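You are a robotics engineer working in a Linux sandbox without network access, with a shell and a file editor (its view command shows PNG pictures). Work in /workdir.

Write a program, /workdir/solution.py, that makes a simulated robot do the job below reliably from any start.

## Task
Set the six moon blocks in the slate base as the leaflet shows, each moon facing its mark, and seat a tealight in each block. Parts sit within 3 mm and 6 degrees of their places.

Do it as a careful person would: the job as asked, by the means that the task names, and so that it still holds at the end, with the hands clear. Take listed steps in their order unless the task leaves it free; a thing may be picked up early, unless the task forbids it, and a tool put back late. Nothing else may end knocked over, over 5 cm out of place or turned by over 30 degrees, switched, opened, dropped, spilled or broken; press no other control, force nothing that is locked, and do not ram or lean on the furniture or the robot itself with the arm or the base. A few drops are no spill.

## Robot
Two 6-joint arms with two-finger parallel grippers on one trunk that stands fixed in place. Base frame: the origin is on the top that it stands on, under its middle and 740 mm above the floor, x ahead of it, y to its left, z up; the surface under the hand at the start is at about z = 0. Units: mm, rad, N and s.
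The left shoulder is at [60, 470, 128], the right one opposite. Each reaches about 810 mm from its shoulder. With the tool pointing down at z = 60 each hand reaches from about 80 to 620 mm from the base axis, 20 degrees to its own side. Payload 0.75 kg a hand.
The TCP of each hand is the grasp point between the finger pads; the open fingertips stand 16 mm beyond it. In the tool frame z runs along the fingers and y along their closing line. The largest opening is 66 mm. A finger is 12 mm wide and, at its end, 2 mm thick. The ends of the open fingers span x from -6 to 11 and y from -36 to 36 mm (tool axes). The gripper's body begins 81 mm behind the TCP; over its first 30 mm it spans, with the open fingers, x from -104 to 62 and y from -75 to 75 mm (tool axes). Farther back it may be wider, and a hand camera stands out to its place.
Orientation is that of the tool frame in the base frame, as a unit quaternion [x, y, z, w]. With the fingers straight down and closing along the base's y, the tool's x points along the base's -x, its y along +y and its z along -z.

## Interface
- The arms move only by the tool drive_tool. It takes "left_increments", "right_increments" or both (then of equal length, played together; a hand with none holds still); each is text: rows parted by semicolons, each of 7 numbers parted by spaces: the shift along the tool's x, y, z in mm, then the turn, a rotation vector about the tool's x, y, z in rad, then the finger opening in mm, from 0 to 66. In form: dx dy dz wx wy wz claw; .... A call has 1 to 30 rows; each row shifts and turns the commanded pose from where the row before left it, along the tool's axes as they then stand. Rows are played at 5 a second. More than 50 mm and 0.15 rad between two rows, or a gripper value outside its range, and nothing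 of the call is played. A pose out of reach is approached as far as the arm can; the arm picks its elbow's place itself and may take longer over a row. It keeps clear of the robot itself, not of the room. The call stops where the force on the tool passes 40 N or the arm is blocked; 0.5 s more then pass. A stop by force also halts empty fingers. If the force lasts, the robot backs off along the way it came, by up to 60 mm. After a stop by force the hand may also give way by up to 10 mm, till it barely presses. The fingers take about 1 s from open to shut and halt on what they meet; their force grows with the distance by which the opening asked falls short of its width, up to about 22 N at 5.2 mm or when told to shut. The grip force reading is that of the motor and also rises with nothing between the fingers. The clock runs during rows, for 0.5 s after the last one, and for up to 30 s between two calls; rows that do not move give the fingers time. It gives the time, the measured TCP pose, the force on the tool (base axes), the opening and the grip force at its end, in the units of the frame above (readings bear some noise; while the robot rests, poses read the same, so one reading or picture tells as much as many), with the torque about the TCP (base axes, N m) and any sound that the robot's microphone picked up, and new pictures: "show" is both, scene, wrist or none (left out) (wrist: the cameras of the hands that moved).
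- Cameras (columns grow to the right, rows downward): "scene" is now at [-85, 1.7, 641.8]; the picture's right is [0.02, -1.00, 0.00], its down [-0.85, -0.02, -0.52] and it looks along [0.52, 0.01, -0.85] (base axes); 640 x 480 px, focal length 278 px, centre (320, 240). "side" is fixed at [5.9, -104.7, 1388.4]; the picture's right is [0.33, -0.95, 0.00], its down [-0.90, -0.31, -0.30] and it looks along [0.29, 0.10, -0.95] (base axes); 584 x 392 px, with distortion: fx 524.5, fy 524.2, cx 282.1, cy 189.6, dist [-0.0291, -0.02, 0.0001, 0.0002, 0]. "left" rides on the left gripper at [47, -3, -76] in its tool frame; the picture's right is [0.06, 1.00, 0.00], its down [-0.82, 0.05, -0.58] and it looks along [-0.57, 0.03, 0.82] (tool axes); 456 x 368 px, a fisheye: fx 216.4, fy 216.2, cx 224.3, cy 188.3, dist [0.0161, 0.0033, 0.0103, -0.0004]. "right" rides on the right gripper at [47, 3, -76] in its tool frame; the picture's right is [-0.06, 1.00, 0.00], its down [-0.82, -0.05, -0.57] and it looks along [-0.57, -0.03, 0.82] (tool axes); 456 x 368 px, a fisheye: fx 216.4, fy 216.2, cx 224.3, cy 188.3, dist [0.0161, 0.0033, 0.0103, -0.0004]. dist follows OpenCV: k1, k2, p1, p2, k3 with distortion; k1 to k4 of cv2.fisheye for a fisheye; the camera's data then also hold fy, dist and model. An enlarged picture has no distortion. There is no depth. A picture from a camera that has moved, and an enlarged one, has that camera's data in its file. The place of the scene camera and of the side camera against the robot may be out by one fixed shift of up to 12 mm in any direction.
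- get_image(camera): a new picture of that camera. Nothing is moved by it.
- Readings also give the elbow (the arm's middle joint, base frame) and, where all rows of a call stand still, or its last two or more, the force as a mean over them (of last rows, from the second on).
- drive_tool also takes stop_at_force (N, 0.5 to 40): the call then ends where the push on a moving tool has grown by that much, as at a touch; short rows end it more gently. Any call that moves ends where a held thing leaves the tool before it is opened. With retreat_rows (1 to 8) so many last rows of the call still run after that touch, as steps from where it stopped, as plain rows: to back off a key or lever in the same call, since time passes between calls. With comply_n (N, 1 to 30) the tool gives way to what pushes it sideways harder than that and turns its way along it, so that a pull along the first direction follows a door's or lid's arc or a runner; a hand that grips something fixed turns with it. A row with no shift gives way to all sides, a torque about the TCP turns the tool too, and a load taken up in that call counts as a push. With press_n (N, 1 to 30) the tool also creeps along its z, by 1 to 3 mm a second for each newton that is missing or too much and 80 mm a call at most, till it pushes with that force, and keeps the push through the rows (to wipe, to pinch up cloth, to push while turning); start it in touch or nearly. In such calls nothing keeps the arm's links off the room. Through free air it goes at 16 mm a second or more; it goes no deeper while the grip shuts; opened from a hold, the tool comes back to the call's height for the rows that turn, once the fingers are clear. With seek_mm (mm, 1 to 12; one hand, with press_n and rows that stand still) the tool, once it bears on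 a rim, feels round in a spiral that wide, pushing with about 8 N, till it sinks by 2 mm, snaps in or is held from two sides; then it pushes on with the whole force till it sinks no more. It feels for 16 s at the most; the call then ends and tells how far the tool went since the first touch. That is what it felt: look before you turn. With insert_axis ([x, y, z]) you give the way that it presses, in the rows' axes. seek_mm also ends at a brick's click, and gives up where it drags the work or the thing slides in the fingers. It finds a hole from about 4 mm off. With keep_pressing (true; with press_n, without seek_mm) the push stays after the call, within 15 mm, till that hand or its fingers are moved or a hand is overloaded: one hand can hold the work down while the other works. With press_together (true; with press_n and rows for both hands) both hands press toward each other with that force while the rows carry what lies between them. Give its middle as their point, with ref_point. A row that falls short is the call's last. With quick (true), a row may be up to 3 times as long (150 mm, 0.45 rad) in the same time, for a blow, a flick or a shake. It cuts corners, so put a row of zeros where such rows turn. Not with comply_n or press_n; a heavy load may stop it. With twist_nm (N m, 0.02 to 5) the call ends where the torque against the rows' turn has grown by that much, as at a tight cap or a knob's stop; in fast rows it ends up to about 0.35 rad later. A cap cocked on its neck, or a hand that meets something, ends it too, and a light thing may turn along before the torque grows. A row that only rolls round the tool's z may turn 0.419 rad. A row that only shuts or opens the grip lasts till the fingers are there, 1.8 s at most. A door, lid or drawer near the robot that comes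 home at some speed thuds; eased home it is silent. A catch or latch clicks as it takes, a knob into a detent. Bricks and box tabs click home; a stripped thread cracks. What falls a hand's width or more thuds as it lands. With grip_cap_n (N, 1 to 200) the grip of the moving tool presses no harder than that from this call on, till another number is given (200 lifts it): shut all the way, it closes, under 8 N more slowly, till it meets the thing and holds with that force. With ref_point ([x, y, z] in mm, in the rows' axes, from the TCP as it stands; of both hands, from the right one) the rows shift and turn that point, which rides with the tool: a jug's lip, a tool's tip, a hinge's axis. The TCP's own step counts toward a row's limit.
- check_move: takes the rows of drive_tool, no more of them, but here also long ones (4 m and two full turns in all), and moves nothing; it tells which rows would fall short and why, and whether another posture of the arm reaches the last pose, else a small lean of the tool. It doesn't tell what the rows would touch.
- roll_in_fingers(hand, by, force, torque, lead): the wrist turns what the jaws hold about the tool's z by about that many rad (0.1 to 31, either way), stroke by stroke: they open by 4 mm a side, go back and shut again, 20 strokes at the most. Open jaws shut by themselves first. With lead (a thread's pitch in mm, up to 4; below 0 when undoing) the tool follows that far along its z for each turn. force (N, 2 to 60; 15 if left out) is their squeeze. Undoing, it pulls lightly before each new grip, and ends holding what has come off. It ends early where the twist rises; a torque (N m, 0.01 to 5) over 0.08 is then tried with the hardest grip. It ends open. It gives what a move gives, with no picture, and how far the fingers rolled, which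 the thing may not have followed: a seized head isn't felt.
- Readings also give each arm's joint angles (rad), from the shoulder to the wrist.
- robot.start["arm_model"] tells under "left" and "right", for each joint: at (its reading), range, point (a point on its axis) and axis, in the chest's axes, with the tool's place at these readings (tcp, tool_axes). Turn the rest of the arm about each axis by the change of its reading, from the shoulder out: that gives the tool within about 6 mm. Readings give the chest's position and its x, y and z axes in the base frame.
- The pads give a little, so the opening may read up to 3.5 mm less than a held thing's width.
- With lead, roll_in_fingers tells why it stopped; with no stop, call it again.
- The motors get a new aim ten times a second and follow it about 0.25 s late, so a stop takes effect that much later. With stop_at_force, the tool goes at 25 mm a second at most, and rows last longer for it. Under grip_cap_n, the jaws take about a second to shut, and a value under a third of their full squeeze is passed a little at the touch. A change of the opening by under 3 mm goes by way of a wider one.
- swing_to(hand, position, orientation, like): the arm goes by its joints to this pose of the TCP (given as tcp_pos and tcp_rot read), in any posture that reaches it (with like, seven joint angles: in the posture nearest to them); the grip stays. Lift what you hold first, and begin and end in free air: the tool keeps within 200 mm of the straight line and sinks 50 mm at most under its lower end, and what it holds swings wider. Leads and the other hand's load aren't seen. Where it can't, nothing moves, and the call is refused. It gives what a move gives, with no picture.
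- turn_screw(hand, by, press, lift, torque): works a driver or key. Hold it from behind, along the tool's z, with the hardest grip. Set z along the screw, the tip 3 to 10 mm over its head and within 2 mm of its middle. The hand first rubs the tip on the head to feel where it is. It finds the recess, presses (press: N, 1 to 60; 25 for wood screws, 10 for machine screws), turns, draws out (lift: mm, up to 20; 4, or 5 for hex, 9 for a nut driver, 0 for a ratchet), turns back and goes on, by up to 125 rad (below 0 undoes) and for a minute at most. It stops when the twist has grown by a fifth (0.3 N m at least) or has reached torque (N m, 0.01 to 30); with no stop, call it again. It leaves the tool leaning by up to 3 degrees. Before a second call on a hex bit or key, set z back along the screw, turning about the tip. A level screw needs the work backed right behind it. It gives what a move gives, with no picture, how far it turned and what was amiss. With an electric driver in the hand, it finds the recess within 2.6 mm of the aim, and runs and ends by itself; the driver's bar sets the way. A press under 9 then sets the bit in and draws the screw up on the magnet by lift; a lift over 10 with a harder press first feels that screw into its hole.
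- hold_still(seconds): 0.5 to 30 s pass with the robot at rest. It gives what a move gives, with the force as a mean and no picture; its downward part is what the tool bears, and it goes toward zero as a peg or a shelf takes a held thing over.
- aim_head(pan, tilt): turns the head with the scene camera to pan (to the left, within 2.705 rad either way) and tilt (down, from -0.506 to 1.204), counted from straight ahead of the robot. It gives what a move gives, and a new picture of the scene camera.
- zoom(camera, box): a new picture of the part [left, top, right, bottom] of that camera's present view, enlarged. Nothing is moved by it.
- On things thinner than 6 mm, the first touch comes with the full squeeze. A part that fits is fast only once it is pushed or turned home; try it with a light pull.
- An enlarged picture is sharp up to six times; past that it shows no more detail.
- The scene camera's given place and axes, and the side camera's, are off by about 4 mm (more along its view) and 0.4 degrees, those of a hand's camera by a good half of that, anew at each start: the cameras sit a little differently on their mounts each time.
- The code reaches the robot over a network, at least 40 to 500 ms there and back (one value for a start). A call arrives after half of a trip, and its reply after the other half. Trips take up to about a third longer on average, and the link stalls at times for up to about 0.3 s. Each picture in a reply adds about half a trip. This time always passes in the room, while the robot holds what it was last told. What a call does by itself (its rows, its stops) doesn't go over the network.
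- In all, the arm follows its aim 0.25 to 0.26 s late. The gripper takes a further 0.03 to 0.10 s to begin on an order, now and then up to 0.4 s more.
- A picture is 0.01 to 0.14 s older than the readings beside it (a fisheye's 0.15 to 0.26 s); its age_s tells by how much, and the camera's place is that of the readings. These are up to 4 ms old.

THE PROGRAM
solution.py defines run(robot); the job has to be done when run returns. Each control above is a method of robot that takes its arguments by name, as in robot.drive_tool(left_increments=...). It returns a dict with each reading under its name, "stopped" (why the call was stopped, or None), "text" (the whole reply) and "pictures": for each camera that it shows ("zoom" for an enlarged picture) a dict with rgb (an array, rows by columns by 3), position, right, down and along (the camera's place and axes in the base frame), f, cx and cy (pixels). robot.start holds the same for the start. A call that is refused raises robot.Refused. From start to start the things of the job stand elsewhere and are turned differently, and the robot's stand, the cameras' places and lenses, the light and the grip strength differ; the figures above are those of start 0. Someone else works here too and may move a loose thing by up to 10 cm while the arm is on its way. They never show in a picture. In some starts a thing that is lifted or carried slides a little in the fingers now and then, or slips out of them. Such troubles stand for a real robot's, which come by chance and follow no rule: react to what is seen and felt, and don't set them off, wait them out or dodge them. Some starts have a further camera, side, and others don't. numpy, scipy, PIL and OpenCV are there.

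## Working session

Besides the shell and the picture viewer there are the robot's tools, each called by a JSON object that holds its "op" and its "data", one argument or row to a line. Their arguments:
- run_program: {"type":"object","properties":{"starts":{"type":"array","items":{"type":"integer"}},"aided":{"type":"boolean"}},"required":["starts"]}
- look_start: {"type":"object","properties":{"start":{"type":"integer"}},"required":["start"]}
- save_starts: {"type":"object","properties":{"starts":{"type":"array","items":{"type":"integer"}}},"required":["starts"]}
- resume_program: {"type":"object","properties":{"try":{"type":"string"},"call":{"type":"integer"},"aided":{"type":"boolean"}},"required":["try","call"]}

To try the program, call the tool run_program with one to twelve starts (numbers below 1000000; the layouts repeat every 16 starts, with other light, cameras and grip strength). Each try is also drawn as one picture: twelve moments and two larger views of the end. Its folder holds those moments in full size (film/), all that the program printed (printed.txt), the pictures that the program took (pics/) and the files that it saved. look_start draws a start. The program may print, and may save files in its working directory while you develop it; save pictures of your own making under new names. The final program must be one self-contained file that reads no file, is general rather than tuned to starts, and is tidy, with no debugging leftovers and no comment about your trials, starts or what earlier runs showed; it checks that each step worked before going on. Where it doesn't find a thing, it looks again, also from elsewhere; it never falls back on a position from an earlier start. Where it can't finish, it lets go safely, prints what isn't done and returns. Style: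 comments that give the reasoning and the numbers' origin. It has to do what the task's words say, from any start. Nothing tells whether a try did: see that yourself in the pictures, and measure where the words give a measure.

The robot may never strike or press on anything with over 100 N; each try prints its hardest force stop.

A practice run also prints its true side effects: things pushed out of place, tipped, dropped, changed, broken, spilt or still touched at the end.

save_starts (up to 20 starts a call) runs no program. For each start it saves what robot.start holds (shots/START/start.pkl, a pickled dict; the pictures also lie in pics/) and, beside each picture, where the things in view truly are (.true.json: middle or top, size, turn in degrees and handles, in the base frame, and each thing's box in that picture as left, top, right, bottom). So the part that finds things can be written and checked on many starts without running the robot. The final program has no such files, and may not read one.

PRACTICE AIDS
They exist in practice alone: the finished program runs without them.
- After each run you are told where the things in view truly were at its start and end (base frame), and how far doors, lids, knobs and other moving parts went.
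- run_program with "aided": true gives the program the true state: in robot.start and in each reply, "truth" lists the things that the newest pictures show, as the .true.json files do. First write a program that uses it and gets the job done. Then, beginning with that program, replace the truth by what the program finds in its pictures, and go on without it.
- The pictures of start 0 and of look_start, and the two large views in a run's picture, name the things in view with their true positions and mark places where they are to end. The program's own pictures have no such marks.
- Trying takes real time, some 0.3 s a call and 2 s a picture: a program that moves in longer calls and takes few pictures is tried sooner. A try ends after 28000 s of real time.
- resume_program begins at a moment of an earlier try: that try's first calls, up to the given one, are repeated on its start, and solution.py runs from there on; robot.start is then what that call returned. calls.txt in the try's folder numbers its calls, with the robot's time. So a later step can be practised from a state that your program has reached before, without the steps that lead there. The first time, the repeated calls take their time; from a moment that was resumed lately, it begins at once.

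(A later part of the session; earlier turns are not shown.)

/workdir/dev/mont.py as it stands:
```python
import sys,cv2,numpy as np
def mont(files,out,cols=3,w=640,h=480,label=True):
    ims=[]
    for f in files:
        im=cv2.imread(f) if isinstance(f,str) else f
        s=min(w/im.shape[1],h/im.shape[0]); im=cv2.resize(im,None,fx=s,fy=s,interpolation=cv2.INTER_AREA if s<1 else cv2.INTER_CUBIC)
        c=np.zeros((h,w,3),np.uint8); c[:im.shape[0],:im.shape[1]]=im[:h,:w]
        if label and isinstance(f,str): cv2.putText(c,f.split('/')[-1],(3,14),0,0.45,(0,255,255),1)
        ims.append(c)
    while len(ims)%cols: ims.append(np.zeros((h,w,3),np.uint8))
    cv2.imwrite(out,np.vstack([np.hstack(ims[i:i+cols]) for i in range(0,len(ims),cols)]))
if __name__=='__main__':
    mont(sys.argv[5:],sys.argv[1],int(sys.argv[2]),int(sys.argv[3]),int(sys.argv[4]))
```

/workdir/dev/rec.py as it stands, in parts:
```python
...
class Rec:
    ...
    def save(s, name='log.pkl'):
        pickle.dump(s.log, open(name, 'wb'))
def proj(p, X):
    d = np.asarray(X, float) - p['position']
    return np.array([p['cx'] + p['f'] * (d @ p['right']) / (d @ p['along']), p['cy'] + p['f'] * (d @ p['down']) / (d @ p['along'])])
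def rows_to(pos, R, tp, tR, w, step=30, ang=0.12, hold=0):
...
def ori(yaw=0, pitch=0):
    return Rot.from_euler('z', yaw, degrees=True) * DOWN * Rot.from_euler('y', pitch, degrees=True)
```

{"op": "run_program", "data": {
  "starts": [0]
}}

```text
start 0: the program ran to its end; ended at 50 s after 59 calls; force stops 0; side effects: none; picture: runs/004_start0/film.png
truly, at the start (base frame, mm): slate base middle [427.0, 55.0, 8.0], turned -91.0 degrees; thin crescent moon block middle [139.0, -78.0, 23.0], turned -108.0 degrees; wide crescent moon block middle [485.0, 343.0, 26.0], turned 5.0 degrees; half moon block middle [375.0, -384.0, 29.0], turned 30.0 degrees; gibbous moon block middle [315.0, 438.0, 32.0], turned 54.0 degrees; nearly full moon block middle [528.0, 71.0, 35.0], turned -15.0 degrees; full moon block middle [511.0, 423.0, 38.0], turned -64.0 degrees; unlit tealight middle [412.0, 302.0, 9.0], turned 89.0 degrees; unlit tealight middle [294.0, 184.0, 9.0], turned -78.0 degrees; unlit tealight middle [524.0, 203.0, 9.0], turned -52.0 degrees; unlit tealight middle [434.0, -190.0, 9.0], turned 124.0 degrees; unlit tealight middle [379.0, -277.0, 9.0], turned -166.0 degrees; unlit tealight middle [309.0, 32.0, 9.0], turned -36.0 degrees; leaflet middle [680.0, 121.0, 133.0], turned -90.0 degrees
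truly, at the end (base frame, mm): slate base middle [427.0, 55.0, 8.0], turned -91.0 degrees; thin crescent moon block middle [139.0, -78.0, 23.0], turned -108.0 degrees; wide crescent moon block middle [485.0, 343.0, 26.0], turned 5.0 degrees; half moon block middle [375.0, -384.0, 29.0], turned 30.0 degrees; gibbous moon block middle [315.0, 438.0, 32.0], turned 54.0 degrees; nearly full moon block middle [528.0, 71.0, 35.0], turned -15.0 degrees; full moon block middle [511.0, 423.0, 38.0], turned -64.0 degrees; unlit tealight middle [412.0, 302.0, 9.0], turned 89.0 degrees; unlit tealight middle [294.0, 184.0, 9.0], turned -78.0 degrees; unlit tealight middle [524.0, 203.0, 9.0], turned -52.0 degrees; unlit tealight middle [434.0, -190.0, 9.0], turned 124.0 degrees; unlit tealight middle [379.0, -277.0, 9.0], turned -166.0 degrees; unlit tealight middle [309.0, 32.0, 9.0], turned -36.0 degrees; leaflet middle [680.0, 121.0, 133.0], turned -90.0 degrees; new pane middle [260.0, -700.0, 12.0], turned -70.0 degrees; cracked pane middle [495.0, -670.0, 12.0], turned -90.0 degrees
left [330 215 145] err [0.9 0.1 1.9] [-0.46 -0.34  0.  ] F [0.6, -1.0, 1.0] None t 36.6 real 0.5
left [330 215 146] err [0.8 0.2 0.8] [-0.46 -0.23  0.  ] F [0.5, 0.2, -0.2] None t 37.4 real 0.6
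left [330 215 147] err [ 0.4  0.6 -0.2] [-0.34 -0.11  0.  ] F [-2.0, 1.7, -1.4] None t 38.2 real 0.6
left [330 215 148] err [ 0.   0.3 -1.2] [-0.23  0.    0.  ] F [-1.7, 2.0, -2.1] None t 39.0 real 1.1
left [330 215 149] err [-0.4  0.6 -2.1] [-0.11  0.11 -0.11] F [-1.9, 1.4, -2.2] None t 39.8 real 0.5
left [330 215 150] err [-0.8  1.1 -2.8] [ 0.    0.23 -0.11] F [-1.5, 0.8, -2.7] None t 40.6 real 0.6
left [330 215 120] err [ 1.2 -0.9  5.9] [-0.57 -0.46 -0.11] F [0.8, -0.7, 3.1] None t 41.4 real 0.6
left [330 215 120] err [ 1.3 -0.6  3.3] [-0.41 -0.57  0.32] F [1.5, -0.7, 2.7] None t 45.0 real 2.3
left [330 215 120] err [ 1.4 -0.4  2.9] [-0.37 -0.59 -0.03] F [-1.1, 3.1, -0.2] None t 47.2 real 1.4
left [420 215 100] err [-1.6 -1.   0.5] [-0.    0.16  0.16] F [-5.8, 5.4, -1.6] None t 49.4 real 1.3
0.49 times; it has an f, cx and cy of its own 1.0081734657287598 {'position': array([415.3, 261.5, 176.6]), 'right': array([ 1.  ,  0.06, -0.  ]), 'down': array([ 0.05, -0.82,  0.57]), 'along': array([ 0.03, -0.57, -0.82]), 'f': 106.3, 'cx': 227.8, 'cy': 227.8, 'age_s': 0.252, 'rgb': (456, 456, 3)}
0.92 times; it has an f, cx and cy of its own 1.0838909149169922 {'position': array([415.3, 261.5, 176.6]), 'right': array([ 1.  ,  0.06, -0.  ]), 'down': array([ 0.05, -0.82,  0.57]), 'along': array([ 0.03, -0.57, -0.82]), 'f': 198.3, 'cx': 220.0, 'cy': 233.9, 'age_s': 0.255, 'rgb': (456, 456, 3)}
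1.69 times; it has an f, cx and cy of its own 0.9671576023101807 {'position': array([415.4, 261.5, 176.6]), 'right': array([ 1.  ,  0.06, -0.  ]), 'down': array([ 0.05, -0.82,  0.57]), 'along': array([ 0.03, -0.57, -0.82]), 'f': 366.3, 'cx': 218.8, 'cy': 237.7, 'age_s': 0.229, 'rgb': (456, 456, 3)}
3.84 times; it has an f, cx and cy of its own 0.8714687824249268 {'position': array([415.4, 261.5, 176.6]), 'right': array([ 1.  ,  0.06, -0.  ]), 'down': array([ 0.05, -0.82,  0.57]), 'along': array([ 0.03, -0.57, -0.82]), 'f': 830.7, 'cx': 212.3, 'cy': 245.5, 'age_s': 0.255, 'rgb': (456, 456, 3)}
0.97 times; it has an f, cx and cy of its own 1.0740852355957031 {'position': array([415.4, 261.5, 176.7]), 'right': array([ 1.  ,  0.06, -0.  ]), 'down': array([ 0.05, -0.82,  0.57]), 'along': array([ 0.03, -0.57, -0.82]), 'f': 210.4, 'cx': 451.0, 'cy': 451.0, 'age_s': 0.238, 'rgb': (456, 456, 3)}
```

```bash
cd /workdir/runs/004_start0; head -46 printed.txt; ls pics/*.png | tr '\n' ' '; python3 /workdir/dev/mont.py /tmp/a.png 3 600 456 $(ls pics/*.png | tail -9)
```

```text
right [ 300 -470  300] err [-0.4 -1.1 -5.6] [0.69 0.57 0.  ] F [1.3, -0.2, -4.4] None t 3.6 real 2.3
left [330 215 150] err [ 3.7  0.3 -3.2] [ 0.34  0.46 -0.11] F [5.7, -4.6, 0.7] None t 6.0 real 0.8
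left [330 215 150] err [ 3.2  0.9 -3.7] [ 0.34  0.34 -0.11] F [6.6, -5.6, 0.9] None t 6.8 real 0.6
left [330 215 150] err [ 3.1  1.  -3.7] [ 0.34  0.34 -0.11] F [6.6, -6.2, 1.2] None t 7.6 real 0.6
left [330 215 150] err [ 3.   1.  -3.7] [ 0.34  0.34 -0.11] F [6.6, -5.2, 0.0] None t 8.4 real 0.6
left [331 215 150] err [ 1.9  1.  -3.7] [ 0.34  0.34 -0.11] F [6.3, -5.4, 1.2] None t 9.2 real 0.7
left [332 215 150] err [ 0.9  1.  -3.7] [ 0.23  0.34 -0.11] F [4.3, -4.2, 0.6] None t 10.0 real 0.6
left [333 215 150] err [-0.1  1.1 -3.7] [ 0.23  0.34 -0.11] F [1.9, -1.4, -1.7] None t 10.8 real 1.0
left [334 215 150] err [-1.1  1.  -3.5] [ 0.23  0.34 -0.11] F [-1.6, 0.9, -3.3] None t 11.6 real 0.6
left [335 215 150] err [-2.   1.  -3.3] [ 0.23  0.34 -0.11] F [-1.9, 1.6, -2.8] None t 12.4 real 0.6
left [336 215 150] err [-2.6  0.9 -2.6] [ 0.11  0.34 -0.23] F [-3.3, 2.3, -3.6] None t 13.2 real 0.5
left [337 215 150] err [-2.   1.  -1.5] [ 0.    0.11 -0.23] F [-4.0, 4.3, -3.5] None t 14.0 real 0.6
left [338 215 150] err [-2.6  0.8 -0.9] [-0.11  0.11 -0.23] F [-4.3, 3.8, -2.0] None t 14.8 real 0.6
left [337 215 150] err [-1.4  0.7 -0.7] [-0.11  0.11 -0.23] F [-4.8, 3.9, -2.6] None t 15.6 real 0.6
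left [336 215 150] err [-0.6  0.8 -0.4] [ 0.    0.11 -0.23] F [-3.7, 4.9, -2.6] None t 16.4 real 1.0
left [335 215 150] err [ 0.6  0.8 -0.1] [-0.11  0.11 -0.23] F [-1.4, 0.4, -1.2] None t 17.2 real 0.6
left [334 215 150] err [ 0.9 -0.1 -0.2] [-0.11  0.11 -0.11] F [1.0, -1.2, 0.7] None t 18.1 real 0.6
left [333 215 150] err [ 1.7 -0.3 -0.2] [-0.11  0.11 -0.11] F [1.7, -1.4, 1.1] None t 18.9 real 0.6
left [332 215 150] err [ 2.1 -1.  -0.2] [-0.11  0.11 -0.11] F [4.7, -4.0, 1.1] None t 19.6 real 0.6
left [331 215 150] err [ 1.8 -0.9 -1.2] [ 0.11  0.34 -0.11] F [5.9, -5.6, 2.0] None t 20.4 real 0.6
left [330 215 150] err [ 2.4 -0.8 -1.5] [0.11 0.34 0.  ] F [6.1, -5.3, 2.4] None t 21.3 real 0.6
left [330 216 150] err [ 1.4 -1.  -3. ] [0.23 0.46 0.  ] F [7.3, -5.2, 1.4] None t 22.1 real 1.1
left [330 217 150] err [ 0.9 -1.7 -3.6] [0.34 0.46 0.  ] F [6.2, -5.4, 1.3] None t 22.9 real 0.5
left [330 218 150] err [ 0.8 -1.8 -2.9] [ 0.23  0.34 -0.11] F [6.2, -5.6, 1.4] None t 23.7 real 0.6
left [330 219 150] err [ 0.7 -2.6 -2.8] [ 0.23  0.34 -0.11] F [5.9, -6.4, 0.9] None t 24.5 real 0.6
left [330 220 150] err [ 1.  -2.4 -3.3] [ 0.23  0.46 -0.11] F [6.2, -6.2, 1.3] None t 25.3 real 0.6
left [330 221 150] err [ 1.3 -2.  -2.4] [ 0.23  0.34 -0.23] F [7.5, -6.7, 1.3] None t 26.1 real 0.6
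left [330 220 150] err [ 1.  -0.8 -2.7] [ 0.23  0.34 -0.23] F [6.8, -5.9, 0.9] None t 26.9 real 0.5
left [330 219 150] err [ 0.7 -0.1 -2.8] [ 0.23  0.34 -0.11] F [5.1, -2.6, 0.5] None t 27.7 real 1.0
left [330 218 150] err [ 0.4  0.6 -2.7] [ 0.23  0.34 -0.11] F [1.7, -1.2, -1.9] None t 28.5 real 0.5
left [330 217 150] err [ 0.   1.5 -2.6] [ 0.23  0.34 -0.11] F [0.6, 0.2, -1.5] None t 29.3 real 0.5
left [330 216 150] err [-0.8  1.4 -2.4] [ 0.23  0.34 -0.11] F [-0.4, 1.3, -2.5] None t 30.1 real 0.5
left [330 215 150] err [-0.9  2.1 -2.2] [0.11 0.34 0.  ] F [-2.3, 2.7, -2.4] None t 30.9 real 0.5
left [330 215 149] err [-1.   1.9 -1.3] [0.11 0.34 0.  ] F [-2.1, 1.9, -1.9] None t 31.7 real 0.5
left [330 215 148] err [-0.7  1.6 -0.2] [0.   0.34 0.  ] F [-0.5, 0.4, -0.1] None t 32.5 real 0.6
left [330 215 147] err [-0.3  1.2  0.7] [-0.11  0.11  0.  ] F [-0.3, -0.6, 0.0] None t 33.4 real 1.0
left [330 215 146] err [0.2 0.7 1.7] [-0.23  0.    0.  ] F [-0.3, -0.9, 1.2] None t 34.2 real 0.6
left [330 215 145] err [0.5 0.3 2.7] [-0.34 -0.11  0.  ] F [0.5, -0.4, 2.2] None t 35.0 real 0.6
left [330 215 144] err [ 0.9 -0.1  3.2] [-0.46 -0.34  0.  ] F [1.8, -1.3, 2.5] None t 35.8 real 0.6
left [330 215 145] err [0.9 0.1 1.9] [-0.46 -0.34  0.  ] F [0.6, -1.0, 1.0] None t 36.6 real 0.5
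left [330 215 146] err [0.8 0.2 0.8] [-0.46 -0.23  0.  ] F [0.5, 0.2, -0.2] None t 37.4 real 0.6
left [330 215 147] err [ 0.4  0.6 -0.2] [-0.34 -0.11  0.  ] F [-2.0, 1.7, -1.4] None t 38.2 real 0.6
left [330 215 148] err [ 0.   0.3 -1.2] [-0.23  0.    0.  ] F [-1.7, 2.0, -2.1] None t 39.0 real 1.1
left [330 215 149] err [-0.4  0.6 -2.1] [-0.11  0.11 -0.11] F [-1.9, 1.4, -2.2] None t 39.8 real 0.5
left [330 215 150] err [-0.8  1.1 -2.8] [ 0.    0.23 -0.11] F [-1.5, 0.8, -2.7] None t 40.6 real 0.6
left [330 215 120] err [ 1.2 -0.9  5.9] [-0.57 -0.46 -0.11] F [0.8, -0.7, 3.1] None t 41.4 real 0.6
pics/000_left.png pics/000_right.png pics/000_scene.png pics/000_side.png pics/002_scene.png pics/054_zoom.png pics/057_zoom.png pics/059_zoom.png pics/061_left.png pics/062_zoom.png pics/063_zoom.png pics/064_zoom.png pics/065_zoom.png pics/067_zoom.png 
```

View /tmp/a.png

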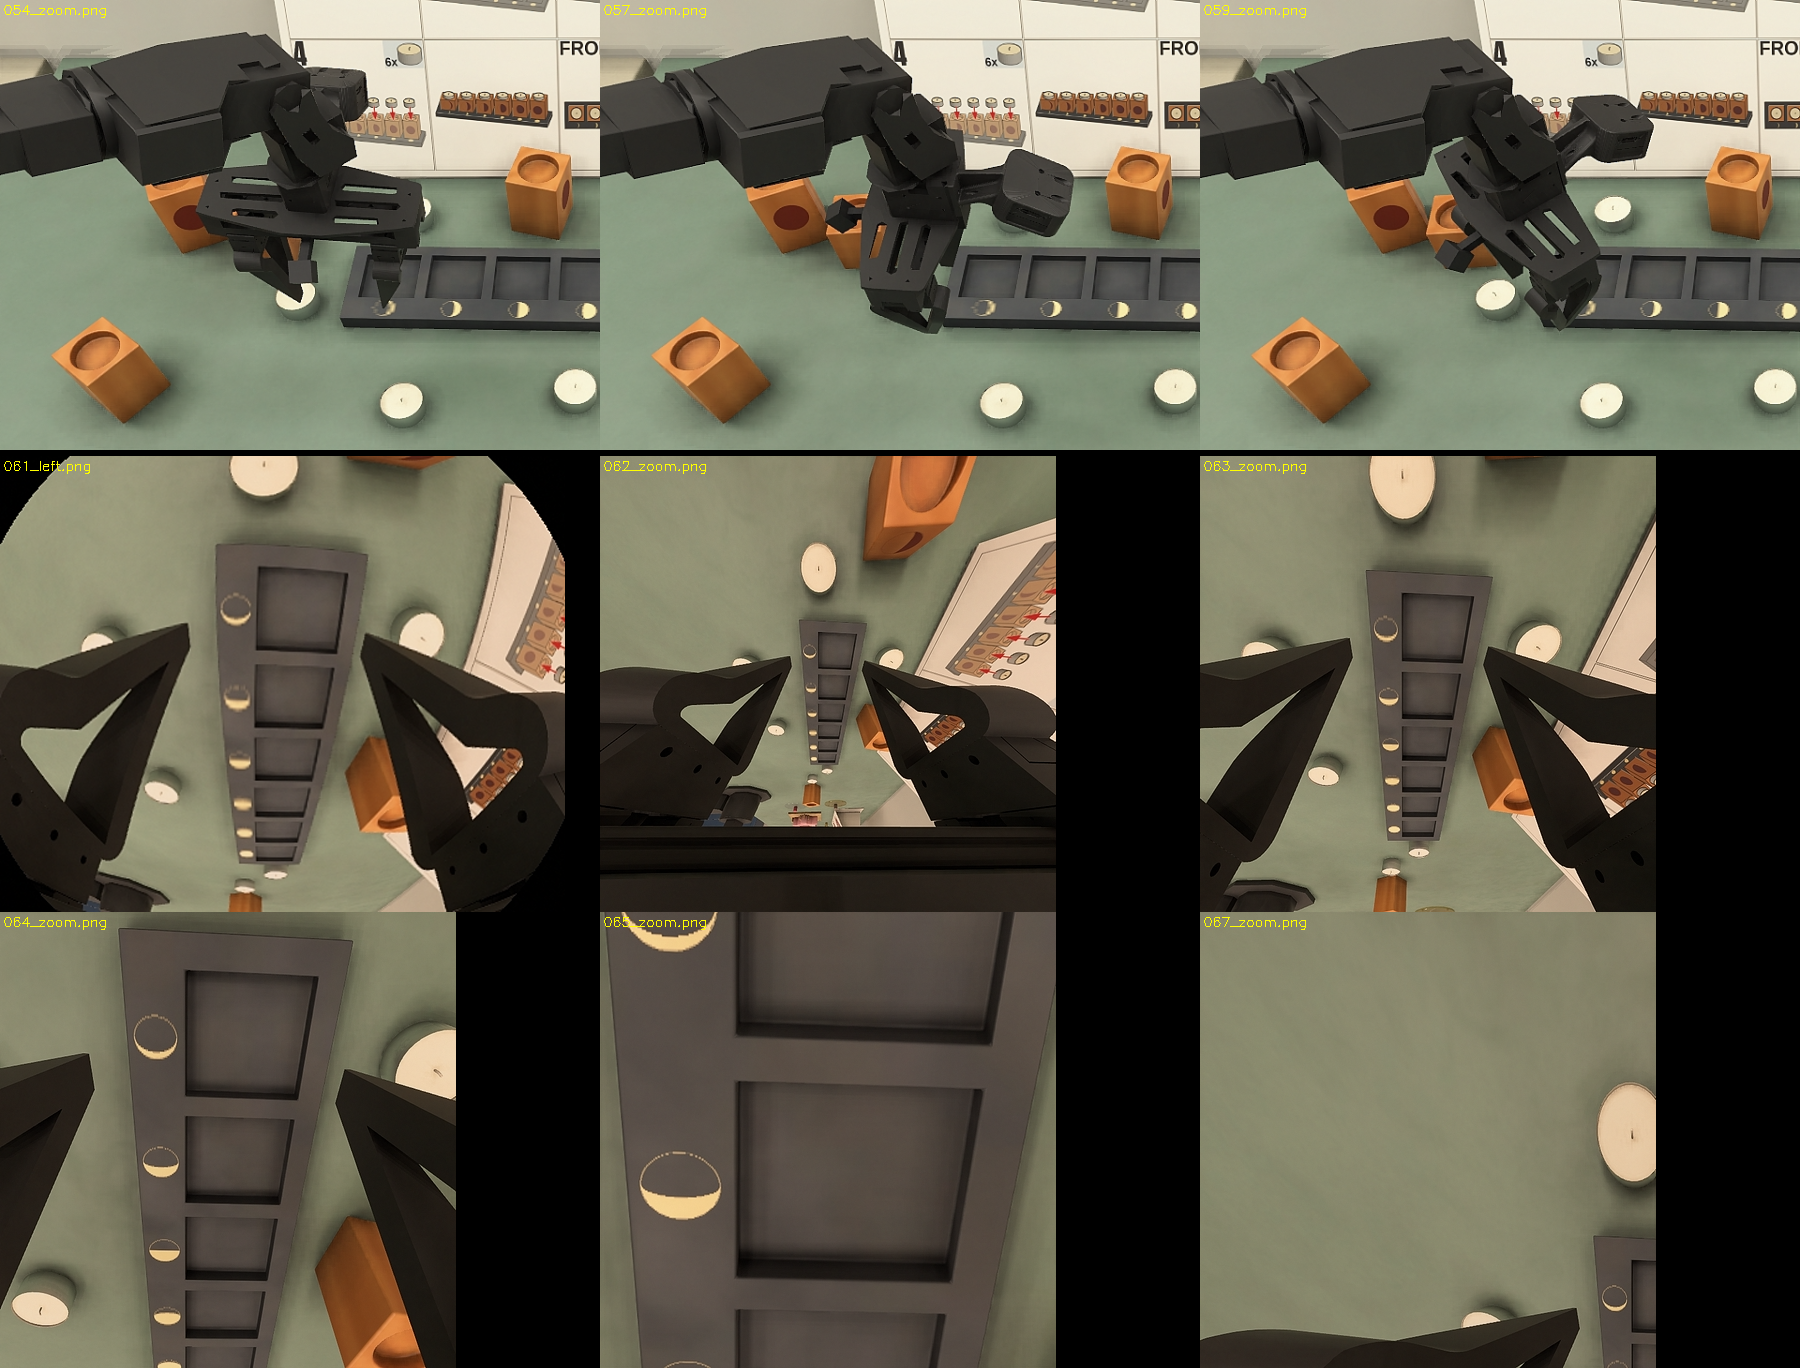

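```bash
cd /workdir; cat > dev/kin0.py <<'EOF'
import numpy as np
from scipy.spatial.transform import Rotation as Rot
class Kin:
    def __init__(s, start, hand):
        m = start['arm_model'][hand]
        s.idx = [i for i, a in enumerate(m['axis']) if np.linalg.norm(a) > 0.5]
        C = np.array(start['chest axes']).T; o = np.array(start['chest position'])
        s.q0 = np.array(m['at'])[s.idx]
        s.ax = np.array([C @ m['axis'][i] for i in s.idx]); s.ax /= np.linalg.norm(s.ax, axis=1)[:, None]
        s.pt = np.array([C @ m['point'][i] + o for i in s.idx])
        s.p0 = C @ m['tcp'] + o
        s.R0 = Rot.from_matrix(C @ np.array(m['tool_axes']).T).as_matrix()
        s.lim = np.array(m['range'])[s.idx]
    def fk(s, q):
        R = np.eye(3); t = np.zeros(3); A = []; P = []
        for a, p, d in zip(s.ax, s.pt, q - s.q0):
            A.append(R @ a); P.append(R @ p + t)
            Q = Rot.from_rotvec(a * d).as_matrix()
            t = t + R @ (p - Q @ p); R = R @ Q
        p = R @ s.p0 + t; A = np.array(A); P = np.array(P)
        J = np.vstack([np.cross(A, p - P).T, A.T])
        return p, R @ s.R0, J
    def ik(s, p, R, q):
        q = q.copy()
        for _ in range(30):
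            a, B, J = s.fk(q)
            e = np.r_[p - a, Rot.from_matrix(R @ B.T).as_rotvec()]
            d = np.linalg.lstsq(J, e, rcond=None)[0]; q += d * min(1, 0.3 / max(1e-9, np.abs(d).max()))
            if np.abs(d).max() < 1e-7: break
        return q
EOF
cat > dev/an1.py <<'EOF'
import pickle,sys,numpy as np
sys.path.insert(0,'/workdir/dev')
from kin0 import *
np.set_printoptions(precision=1, suppress=True, linewidth=200)
L=pickle.load(open(sys.argv[1],'rb')); st=L[0][2]; h='left'
K=Kin(st,h); p=np.array(st[h+'_tcp_pos']); R=Rot.from_quat(st[h+'_tcp_rot']); q=K.q0
for n,k,o in L[1:]:
    if n=='drive_tool' and h+'_increments' in k:
        for r in k[h+'_increments'].split(';'):
            v=np.array(r.split(),float); p=p+R.apply(v[:3]); R=R*Rot.from_rotvec(v[3:6])
        qm=np.array(o[h+'_joint angles'])[K.idx]
        qc=K.ik(p,R.as_matrix(),qm)
        print(p,'qc',(qc*1000)%100,'q-qc',(qm-qc)*1000,'fk-read',K.fk(qm)[0]-o[h+'_tcp_pos'])
EOF
python3 dev/an1.py runs/004_start0/log.pkl
```

```text
[330. 215. 150.] qc [56.9 71.5 46.2  0.4 24.6 55.4] q-qc [ -7.9  15.5  -9.2   1.6   5.4 -10.4] fk-read [-0.6  0.4  0.1]
[330. 215. 150.] qc [56.9 71.5 46.2  0.4 24.6 55.4] q-qc [ -7.9  12.5  -4.2   1.6   0.4 -10.4] fk-read [-0.4  0.1  0.3]
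[330. 215. 150.] qc [56.9 71.5 46.2  0.4 24.6 55.4] q-qc [ -7.9  12.5  -4.2   1.6   0.4 -10.4] fk-read [-0.3  0.   0.3]
[330. 215. 150.] qc [56.9 71.5 46.2  0.4 24.6 55.4] q-qc [ -7.9  12.5  -2.2   1.6   0.4 -10.4] fk-read [-0.6  0.4 -0.3]
[331. 215. 150.] qc [55.1 73.8 43.3  0.4 25.2 53.6] q-qc [-6.1 10.2  0.7  1.6 -0.2 -8.6] fk-read [-0.5  0.4 -0.3]
[332. 215. 150.] qc [53.3 76.1 40.3  0.4 25.9 51.8] q-qc [-4.3  7.9  3.7  1.6 -2.9 -6.8] fk-read [-0.2  0.1 -0.3]
[333. 215. 150.] qc [51.4 78.5 37.3  0.4 26.5 49.9] q-qc [-2.4  3.5  6.7  1.6 -3.5 -4.9] fk-read [-0.3  0.1  0.4]
[334. 215. 150.] qc [49.6 80.8 34.3  0.4 27.2 48.1] q-qc [-0.6  1.2  9.7  1.6 -4.2 -3.1] fk-read [-0.3  0.2  0.2]
[335. 215. 150.] qc [47.8 83.1 31.3  0.4 27.9 46.3] q-qc [ 1.2 -1.1 12.7  1.6 -4.9 -1.3] fk-read [-0.4  0.2  0. ]
[336. 215. 150.] qc [46.  85.4 28.3  0.4 28.5 44.5] q-qc [ 1.  -3.4 13.7  1.6 -3.5 -0.5] fk-read [-0.1  0.7 -0.1]
[337. 215. 150.] qc [44.2 87.8 25.3  0.4 29.2 42.7] q-qc [ 0.8 -5.8 11.7  1.6 -4.2 -2.7] fk-read [-0.2  0.2  0.3]
[338. 215. 150.] qc [42.4 90.1 22.3  0.4 29.9 40.9] q-qc [ 1.6 -8.1 12.7  1.6 -4.9 -0.9] fk-read [0.  0.3 0.2]
[337. 215. 150.] qc [44.2 87.8 25.3  0.4 29.2 42.7] q-qc [-0.2 -5.8  9.7  1.6 -4.2 -2.7] fk-read [-0.2  0.4  0. ]
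[336. 215. 150.] qc [46.  85.4 28.3  0.4 28.5 44.5] q-qc [-2.  -3.4  4.7  2.6 -0.5 -4.5] fk-read [-0.1  0.2  0.3]
[335. 215. 150.] qc [47.8 83.1 31.3  0.4 27.9 46.3] q-qc [-3.8 -1.1  1.7  2.6  0.1 -6.3] fk-read [-0.3  0.2  0. ]
[334. 215. 150.] qc [49.6 80.8 34.3  0.4 27.2 48.1] q-qc [-2.6  1.2 -1.3  2.6  0.8 -4.1] fk-read [-0.4  0.3  0.1]
[333. 215. 150.] qc [51.4 78.5 37.3  0.4 26.5 49.9] q-qc [-4.4  3.5 -4.3  2.6  1.5 -4.9] fk-read [-0.2  0.5  0.1]
[332. 215. 150.] qc [53.3 76.1 40.3  0.4 25.9 51.8] q-qc [-3.3  5.9 -7.3  2.6  2.1 -4.8] fk-read [-0.4  0.4  0.1]
[331. 215. 150.] qc [55.1 73.8 43.3  0.4 25.2 53.6] q-qc [-3.1  8.2 -6.3  2.6  2.8 -3.6] fk-read [-0.4  0.5 -0. ]
[330. 215. 150.] qc [56.9 71.5 46.2  0.4 24.6 55.4] q-qc [-4.9 10.5 -8.2  2.6  3.4 -5.4] fk-read [-0.2  0.6 -0. ]
[330. 216. 150.] qc [55.  69.3 49.   0.4 24.  53.5] q-qc [-3.  12.7 -5.   2.6  2.  -3.5] fk-read [-0.1  0.6 -0.3]
[330. 217. 150.] qc [53.  67.2 51.7  0.4 23.4 51.5] q-qc [-1.  12.8 -6.7  2.6  1.6 -1.5] fk-read [0.3 0.4 0.8]
[330. 218. 150.] qc [51.  65.  54.5  0.4 22.8 49.5] q-qc [ 1.  14.  -5.5  2.6  2.2 -0.5] fk-read [-0.4  0.3 -0.7]
[330. 219. 150.] qc [49.  62.9 57.2  0.4 22.2 47.6] q-qc [ 3.  14.1 -8.2  2.6  2.8  1.4] fk-read [-0.3  0.1 -0. ]
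[330. 220. 150.] qc [47.1 60.7 60.   0.4 21.6 45.6] q-qc [ 1.9 14.3 -8.   2.6  1.4 -1.6] fk-read [-0.2  0.   0.3]
[330. 221. 150.] qc [45.1 58.6 62.7  0.4 21.1 43.6] q-qc [-0.1 13.4 -6.7  2.6  1.9 -1.6] fk-read [-0.4  0.5 -0.6]
[330. 220. 150.] qc [47.1 60.7 60.   0.4 21.6 45.6] q-qc [-2.1 11.3 -4.   2.6  1.4 -3.6] fk-read [-0.1  0.3 -0.3]
[330. 219. 150.] qc [49.  62.9 57.2  0.4 22.2 47.6] q-qc [-2.   7.1  0.8  2.6  0.8 -3.6] fk-read [-0.7  0.4 -0.1]
[330. 218. 150.] qc [51.  65.  54.5  0.4 22.8 49.5] q-qc [-4.   5.   3.5  2.6  0.2 -5.5] fk-read [-0.4  0.7 -0.2]
[330. 217. 150.] qc [53.  67.2 51.7  0.4 23.4 51.5] q-qc [-4.   2.8  6.3  2.6 -0.4 -6.5] fk-read [-0.5  0.3 -0.3]
[330. 216. 150.] qc [55.  69.3 49.   0.4 24.  53.5] q-qc [-3.   0.7  7.   2.6 -1.  -4.5] fk-read [-0.   0.2  0.1]
[330. 215. 150.] qc [56.9 71.5 46.2  0.4 24.6 55.4] q-qc [-4.9 -1.5  9.8  2.6 -1.6 -5.4] fk-read [ 0.1  0.5 -0.1]
[330. 215. 149.] qc [56.9 72.3 48.6  0.4 21.4 55.4] q-qc [-2.9 -2.3  7.4  2.6  1.6 -3.4] fk-read [-0.3  0.2  0. ]
[330. 215. 148.] qc [56.9 73.1 51.   0.4 18.1 55.4] q-qc [-2.9 -3.1  5.   2.6  2.9 -3.4] fk-read [-0.4  0.2 -0.1]
[330. 215. 147.] qc [56.9 74.  53.4  0.4 14.9 55.4] q-qc [-2.9 -4.   2.6  2.6  3.1 -3.4] fk-read [-0.3  0.2  0. ]
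[330. 215. 146.] qc [56.9 74.8 55.8  0.4 11.7 55.4] q-qc [-2.9 -4.8  0.2  2.6  2.3 -3.4] fk-read [-0.2  0.1  0. ]
[330. 215. 145.] qc [56.9 75.6 58.2  0.4  8.5 55.4] q-qc [-2.9 -5.6 -2.2  2.6  3.5 -3.4] fk-read [-0.2  0.3  0. ]
[330. 215. 144.] qc [56.9 76.5 60.5  0.4  5.3 55.4] q-qc [-2.9 -6.5 -2.5  2.6  0.7 -3.4] fk-read [-0.2  0.2 -0.1]
[330. 215. 145.] qc [56.9 75.6 58.2  0.4  8.5 55.4] q-qc [-2.9 -5.6 -0.2  2.6 -2.5 -3.4] fk-read [-0.2  0.   0.2]
[330. 215. 146.] qc [56.9 74.8 55.8  0.4 11.7 55.4] q-qc [-2.9 -4.8  2.2  2.6 -5.7 -3.4] fk-read [-0.1 -0.1  0.3]
[330. 215. 147.] qc [56.9 74.  53.4  0.4 14.9 55.4] q-qc [-2.9 -4.   4.6  2.6 -5.9 -3.4] fk-read [-0.1 -0.1  0.3]
[330. 215. 148.] qc [56.9 73.1 51.   0.4 18.1 55.4] q-qc [-2.9 -3.1  7.   2.6 -7.1 -3.4] fk-read [-0.   0.5  0.3]
[330. 215. 149.] qc [56.9 72.3 48.6  0.4 21.4 55.4] q-qc [-2.9 -2.3  9.4  2.6 -7.4 -3.4] fk-read [-0.   0.6  0.2]
[330. 215. 150.] qc [56.9 71.5 46.2  0.4 24.6 55.4] q-qc [-2.9 -1.5 11.8  2.6 -6.6 -3.4] fk-read [-0.2  0.7 -0.1]
[330. 215. 120.] qc [56.9  0.  13.8  0.4 28.5 55.4] q-qc [-2.9 -9.  -7.8  2.6  3.5 -3.4] fk-read [ 0.4  0.2 -0.3]
[330. 215. 120.] qc [57.5 99.9 14.  99.2 28.4 85.5] q-qc [-1.5 -6.9 -2.   0.8 -1.4  4.5] fk-read [-0.4  0.3 -0.2]
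[330. 215. 120.] qc [57.2  0.1 13.7 99.8 28.7 70.5] q-qc [-0.2 -7.1 -0.7 -2.8 -5.7 -1.5] fk-read [ 0.  -0.1 -0. ]
[420. 215. 100.] qc [17.  38.4 42.7 99.1 61.2 45.1] q-qc [ 3.  -3.4  2.3  0.9  2.8  5.9] fk-read [-0.2  0.5  0.3]
```

```bash
cd /workdir; cat > solution.py <<'EOF'
import sys; sys.path.insert(0,'/workdir/dev')
from rec import *
np.set_printoptions(precision=2, suppress=True, linewidth=160)
def run(robot):
    rb = Rec(robot)
    cmd = {h: (np.array(rb.start[h+'_tcp_pos']), Rot.from_quat(rb.start[h+'_tcp_rot'])) for h in ('left','right')}
    def go(h, p, R, w=66, **k):
        r = rb.drive_tool(**{h+'_increments': rows_to(*cmd[h], p, R, w, **k)})
        cmd[h] = (np.array(p,float), R)
        e = np.array(r[h+'_tcp_pos'])-p; er = np.degrees((Rot.from_quat(r[h+'_tcp_rot'])*R.inv()).as_rotvec())
        print(len(rb.log), h, np.array(p), 'err', e, er, 'w', r[h+'_width'], r['stopped'], 't', r['clock'])
        return r
    WIDE=[60,40,396,320]; MID=[114,50,342,276]
    go('right', [300,-470,300], ori())
    go('left', [300,470,300], ori())
    p = rb.aim_head(pan=0, tilt=1.0)['pictures']['scene']
    def zs(X, half):
        c = proj(p, X); rb.zoom(camera='scene', box=[int(c[0]-half),int(c[1]-half*.75),int(c[0]+half),int(c[1]+half*.75)])
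    for t in rb.start['truth']:
        if 'block' in t['name'] or 'tea' in t['name']: zs(t['centre'], 53)
    zs([427,55,8], 90); zs([427,155,8], 53); zs([427,-45,8], 53)
    for h,s in (('left',1),('right',-1)):
        go(h, [200,s*250,200], ori())
        for w in (66,52,38,20,0):
            go(h, [200,s*250,200], ori(), w, hold=4)
            rb.zoom(camera=h, box=[20,20,436,360]); rb.zoom(camera=h, box=[140,90,310,230])
        go(h, [300,s*470,300], ori())
    # true-pose survey over the base
    for P,yaw,pit in (([420,215,150],-90,0),([420,150,150],-90,15),([400,150,160],0,0),([400,150,160],60,0),([400,150,160],90,0),([420,215,150],90,-15),([330,100,150],0,20),([420,50,150],-90,20),([420,215,150],-90,0)):
        go('left', P, ori(yaw,pit)); rb.zoom(camera='left', box=WIDE)
    go('left', [300,470,300], ori())
    for P,yaw,pit in (([420,-110,150],90,0),([420,-50,150],90,15),([400,-80,160],0,0),([400,-80,160],-60,0),([400,-80,160],-90,0),([330,-50,150],0,20),([420,20,150],90,20),([420,-110,150],90,0)):
        go('right', P, ori(yaw,pit)); rb.zoom(camera='right', box=WIDE)
    rb.save()
EOF
```

```text
(no output)
```

{"op": "run_program", "data": {
  "starts": [0],
  "aided": true
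}}

```text
start 0: the program ran to its end; ended at 87 s after 87 calls; force stops 0; side effects: none; picture: runs/005_start0/film.png
truly, at the start (base frame, mm): slate base middle [427.0, 55.0, 8.0], turned -91.0 degrees; thin crescent moon block middle [139.0, -78.0, 23.0], turned -108.0 degrees; wide crescent moon block middle [485.0, 343.0, 26.0], turned 5.0 degrees; half moon block middle [375.0, -384.0, 29.0], turned 30.0 degrees; gibbous moon block middle [315.0, 438.0, 32.0], turned 54.0 degrees; nearly full moon block middle [528.0, 71.0, 35.0], turned -15.0 degrees; full moon block middle [511.0, 423.0, 38.0], turned -64.0 degrees; unlit tealight middle [412.0, 302.0, 9.0], turned 89.0 degrees; unlit tealight middle [294.0, 184.0, 9.0], turned -78.0 degrees; unlit tealight middle [524.0, 203.0, 9.0], turned -52.0 degrees; unlit tealight middle [434.0, -190.0, 9.0], turned 124.0 degrees; unlit tealight middle [379.0, -277.0, 9.0], turned -166.0 degrees; unlit tealight middle [309.0, 32.0, 9.0], turned -36.0 degrees; leaflet middle [680.0, 121.0, 133.0], turned -90.0 degrees
truly, at the end (base frame, mm): slate base middle [427.0, 55.0, 8.0], turned -91.0 degrees; thin crescent moon block middle [139.0, -78.0, 23.0], turned -108.0 degrees; wide crescent moon block middle [485.0, 343.0, 26.0], turned 5.0 degrees; half moon block middle [375.0, -384.0, 29.0], turned 30.0 degrees; gibbous moon block middle [315.0, 438.0, 32.0], turned 54.0 degrees; nearly full moon block middle [528.0, 71.0, 35.0], turned -15.0 degrees; full moon block middle [511.0, 423.0, 38.0], turned -64.0 degrees; unlit tealight middle [412.0, 302.0, 9.0], turned 89.0 degrees; unlit tealight middle [294.0, 184.0, 9.0], turned -78.0 degrees; unlit tealight middle [524.0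, 203.0, 9.0], turned -52.0 degrees; unlit tealight middle [434.0, -190.0, 9.0], turned 124.0 degrees; unlit tealight middle [379.0, -277.0, 9.0], turned -166.0 degrees; unlit tealight middle [309.0, 32.0, 9.0], turned -36.0 degrees
00] err [1.2 0.6 2.6] [-0.11 -0.46  0.11] w 51.9 None t 16.4
27 left [200 250 200] err [1.2 0.5 2.6] [-0.11 -0.46  0.11] w 38.0 None t 18.5
30 left [200 250 200] err [1.2 0.5 2.5] [-0.11 -0.46  0.11] w 19.9 None t 20.6
33 left [200 250 200] err [1.2 0.4 2.5] [-0.11 -0.46  0.23] w 0.0 None t 22.8
36 left [300 470 300] err [-4.4 -0.6 -4.8] [-0.8   0.    0.11] w 65.6 None t 25.4
37 right [ 200 -250  200] err [ 0.1 -3.4  1.7] [ 0.46 -0.34 -0.23] w 65.8 None t 27.9
38 right [ 200 -250  200] err [ 0.2 -3.   1.3] [ 0.46 -0.34 -0.23] w 65.8 None t 29.4
41 right [ 200 -250  200] err [ 0.4 -2.5  1.1] [ 0.57 -0.34 -0.34] w 51.7 None t 31.6
44 right [ 200 -250  200] err [ 0.5 -2.5  1. ] [ 0.57 -0.34 -0.11] w 38.0 None t 33.6
47 right [ 200 -250  200] err [ 0.  -2.1  1. ] [ 0.46 -0.34 -0.23] w 19.8 None t 35.8
50 right [ 200 -250  200] err [ 0.  -2.1  1. ] [ 0.46 -0.46 -0.23] w 0.2 None t 38.1
53 right [ 300 -470  300] err [-4.7 -0.7 -3.5] [ 0.92  0.11 -0.11] w 66.0 None t 40.9
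54 left [420 215 150] err [-2.3  2.4  1.5] [-0.    0.16  0.49] w 65.6 None t 44.4
56 left [420 150 150] err [-2.2 -1.4  1.3] [-0.21  0.04 -0.32] w 65.6 None t 45.8
58 left [400 150 160] err [ 1.7 -0.7 -8.1] [ 0.8   0.57 -0.34] w 65.6 None t 49.4
60 left [400 150 160] err [ 1.4 -0.6 -7.9] [0.84 0.61 0.  ] w 65.6 None t 52.0
62 left [400 150 160] err [ 1.2 -0.5 -7.6] [ 0.81  0.65 -0.08] w 65.6 None t 53.7
64 left [420 215 150] err [ 0.8 -2.8  5. ] [-0.94 -0.73 -0.01] w 65.6 None t 55.1
66 left [330 100 150] err [-0.4  2.5  1.4] [ 0.33 -0.42  0.52] w 65.6 None t 58.7
68 left [420  50 150] err [-37.9  14.1  -2.5] [-5.78 -1.49 51.42] w 65.6 None t 60.8
70 left [420 215 150] err [-177.4  -35.    -0.3] [ 0.33 -0.17 50.74] w 65.6 None t 63.1
72 left [300 470 300] err [-330.7 -217.3   -6.5] [-0.59 -0.95 50.57] w 65.6 None t 66.7
73 right [ 420 -110  150] err [-0.8 -2.   1.9] [ 0.24  0.08 -0.32] w 66.0 None t 70.2
75 right [420 -50 150] err [  0.4 -21.7  -4.9] [4.37 0.79 0.39] w 66.0 None t 71.6
77 right [400 -80 160] err [ -0.7 -21.  -10.5] [4.36 0.69 0.23] w 66.0 None t 75.2
79 right [400 -80 160] err [ -0.1 -23.1 -10.5] [4.21 0.88 0.1 ] w 66.0 None t 77.7
81 right [400 -80 160] err [  0.2 -21.9 -10. ] [4.62 0.73 0.41] w 66.0 None t 79.5
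83 right [330 -50 150] err [  1.1 -24.    2.6] [ 5.21 -0.17 -0.8 ] w 66.0 None t 83.1
85 right [420  20 150] err [-59.7 -70.5   1.5] [  4.27   2.73 -60.9 ] w 66.0 None t 84.8
87 right [ 420 -110  150] err [-175.2   -7.   -14.9] [  2.8    2.46 -60.66] w 66.0 None t 87.1
```

```bash
cd /workdir; python3 - <<'EOF'
import pickle,sys
sys.path.insert(0,'dev')
from mont import mont
L=pickle.load(open('runs/005_start0/log.pkl','rb'))
print([(i,k.get('camera')) for i,(n,k,o) in enumerate(L) if n=='zoom'])
g=lambda i:L[i][2]['pictures']['zoom']['rgb'][:,:,::-1]
mont([g(i) for i in (21,22,24,25,30,31,33,34)],'/tmp/a.png',4,456,456)
for i in (21,22,54): print({k:v for k,v in L[i][2]['pictures']['zoom'].items() if k!='rgb'})
EOF
```

```text
[(4, 'scene'), (5, 'scene'), (6, 'scene'), (7, 'scene'), (8, 'scene'), (9, 'scene'), (10, 'scene'), (11, 'scene'), (12, 'scene'), (13, 'scene'), (14, 'scene'), (15, 'scene'), (16, 'scene'), (17, 'scene'), (18, 'scene'), (21, 'left'), (22, 'left'), (24, 'left'), (25, 'left'), (27, 'left'), (28, 'left'), (30, 'left'), (31, 'left'), (33, 'left'), (34, 'left'), (38, 'right'), (39, 'right'), (41, 'right'), (42, 'right'), (44, 'right'), (45, 'right'), (47, 'right'), (48, 'right'), (50, 'right'), (51, 'right'), (54, 'left'), (56, 'left'), (58, 'left'), (60, 'left'), (62, 'left'), (64, 'left'), (66, 'left'), (68, 'left'), (70, 'left'), (73, 'right'), (75, 'right'), (77, 'right'), (79, 'right'), (81, 'right'), (83, 'right'), (85, 'right'), (87, 'right')]
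{'position': array([153.2, 248.4, 278. ]), 'right': array([-0.0582,  0.9983, -0.0027]), 'down': array([0.8123, 0.049 , 0.5812]), 'along': array([ 0.5803,  0.0316, -0.8138]), 'f': 106.3, 'cx': 227.8, 'cy': 227.8, 'age_s': 0.223}
{'position': array([153.2, 248.4, 278. ]), 'right': array([-0.0582,  0.9983, -0.0027]), 'down': array([0.8123, 0.049 , 0.5812]), 'along': array([ 0.5803,  0.0317, -0.8138]), 'f': 513.4, 'cx': 225.7, 'cy': 307.1, 'age_s': 0.239}
{'position': array([415.2, 264.4, 226.8]), 'right': array([ 0.9978,  0.0669, -0.0023]), 'down': array([ 0.0561, -0.8161,  0.5753]), 'along': array([ 0.0365, -0.5741, -0.818 ]), 'f': 192.7, 'cx': 219.9, 'cy': 243.4, 'age_s': 0.238}
```

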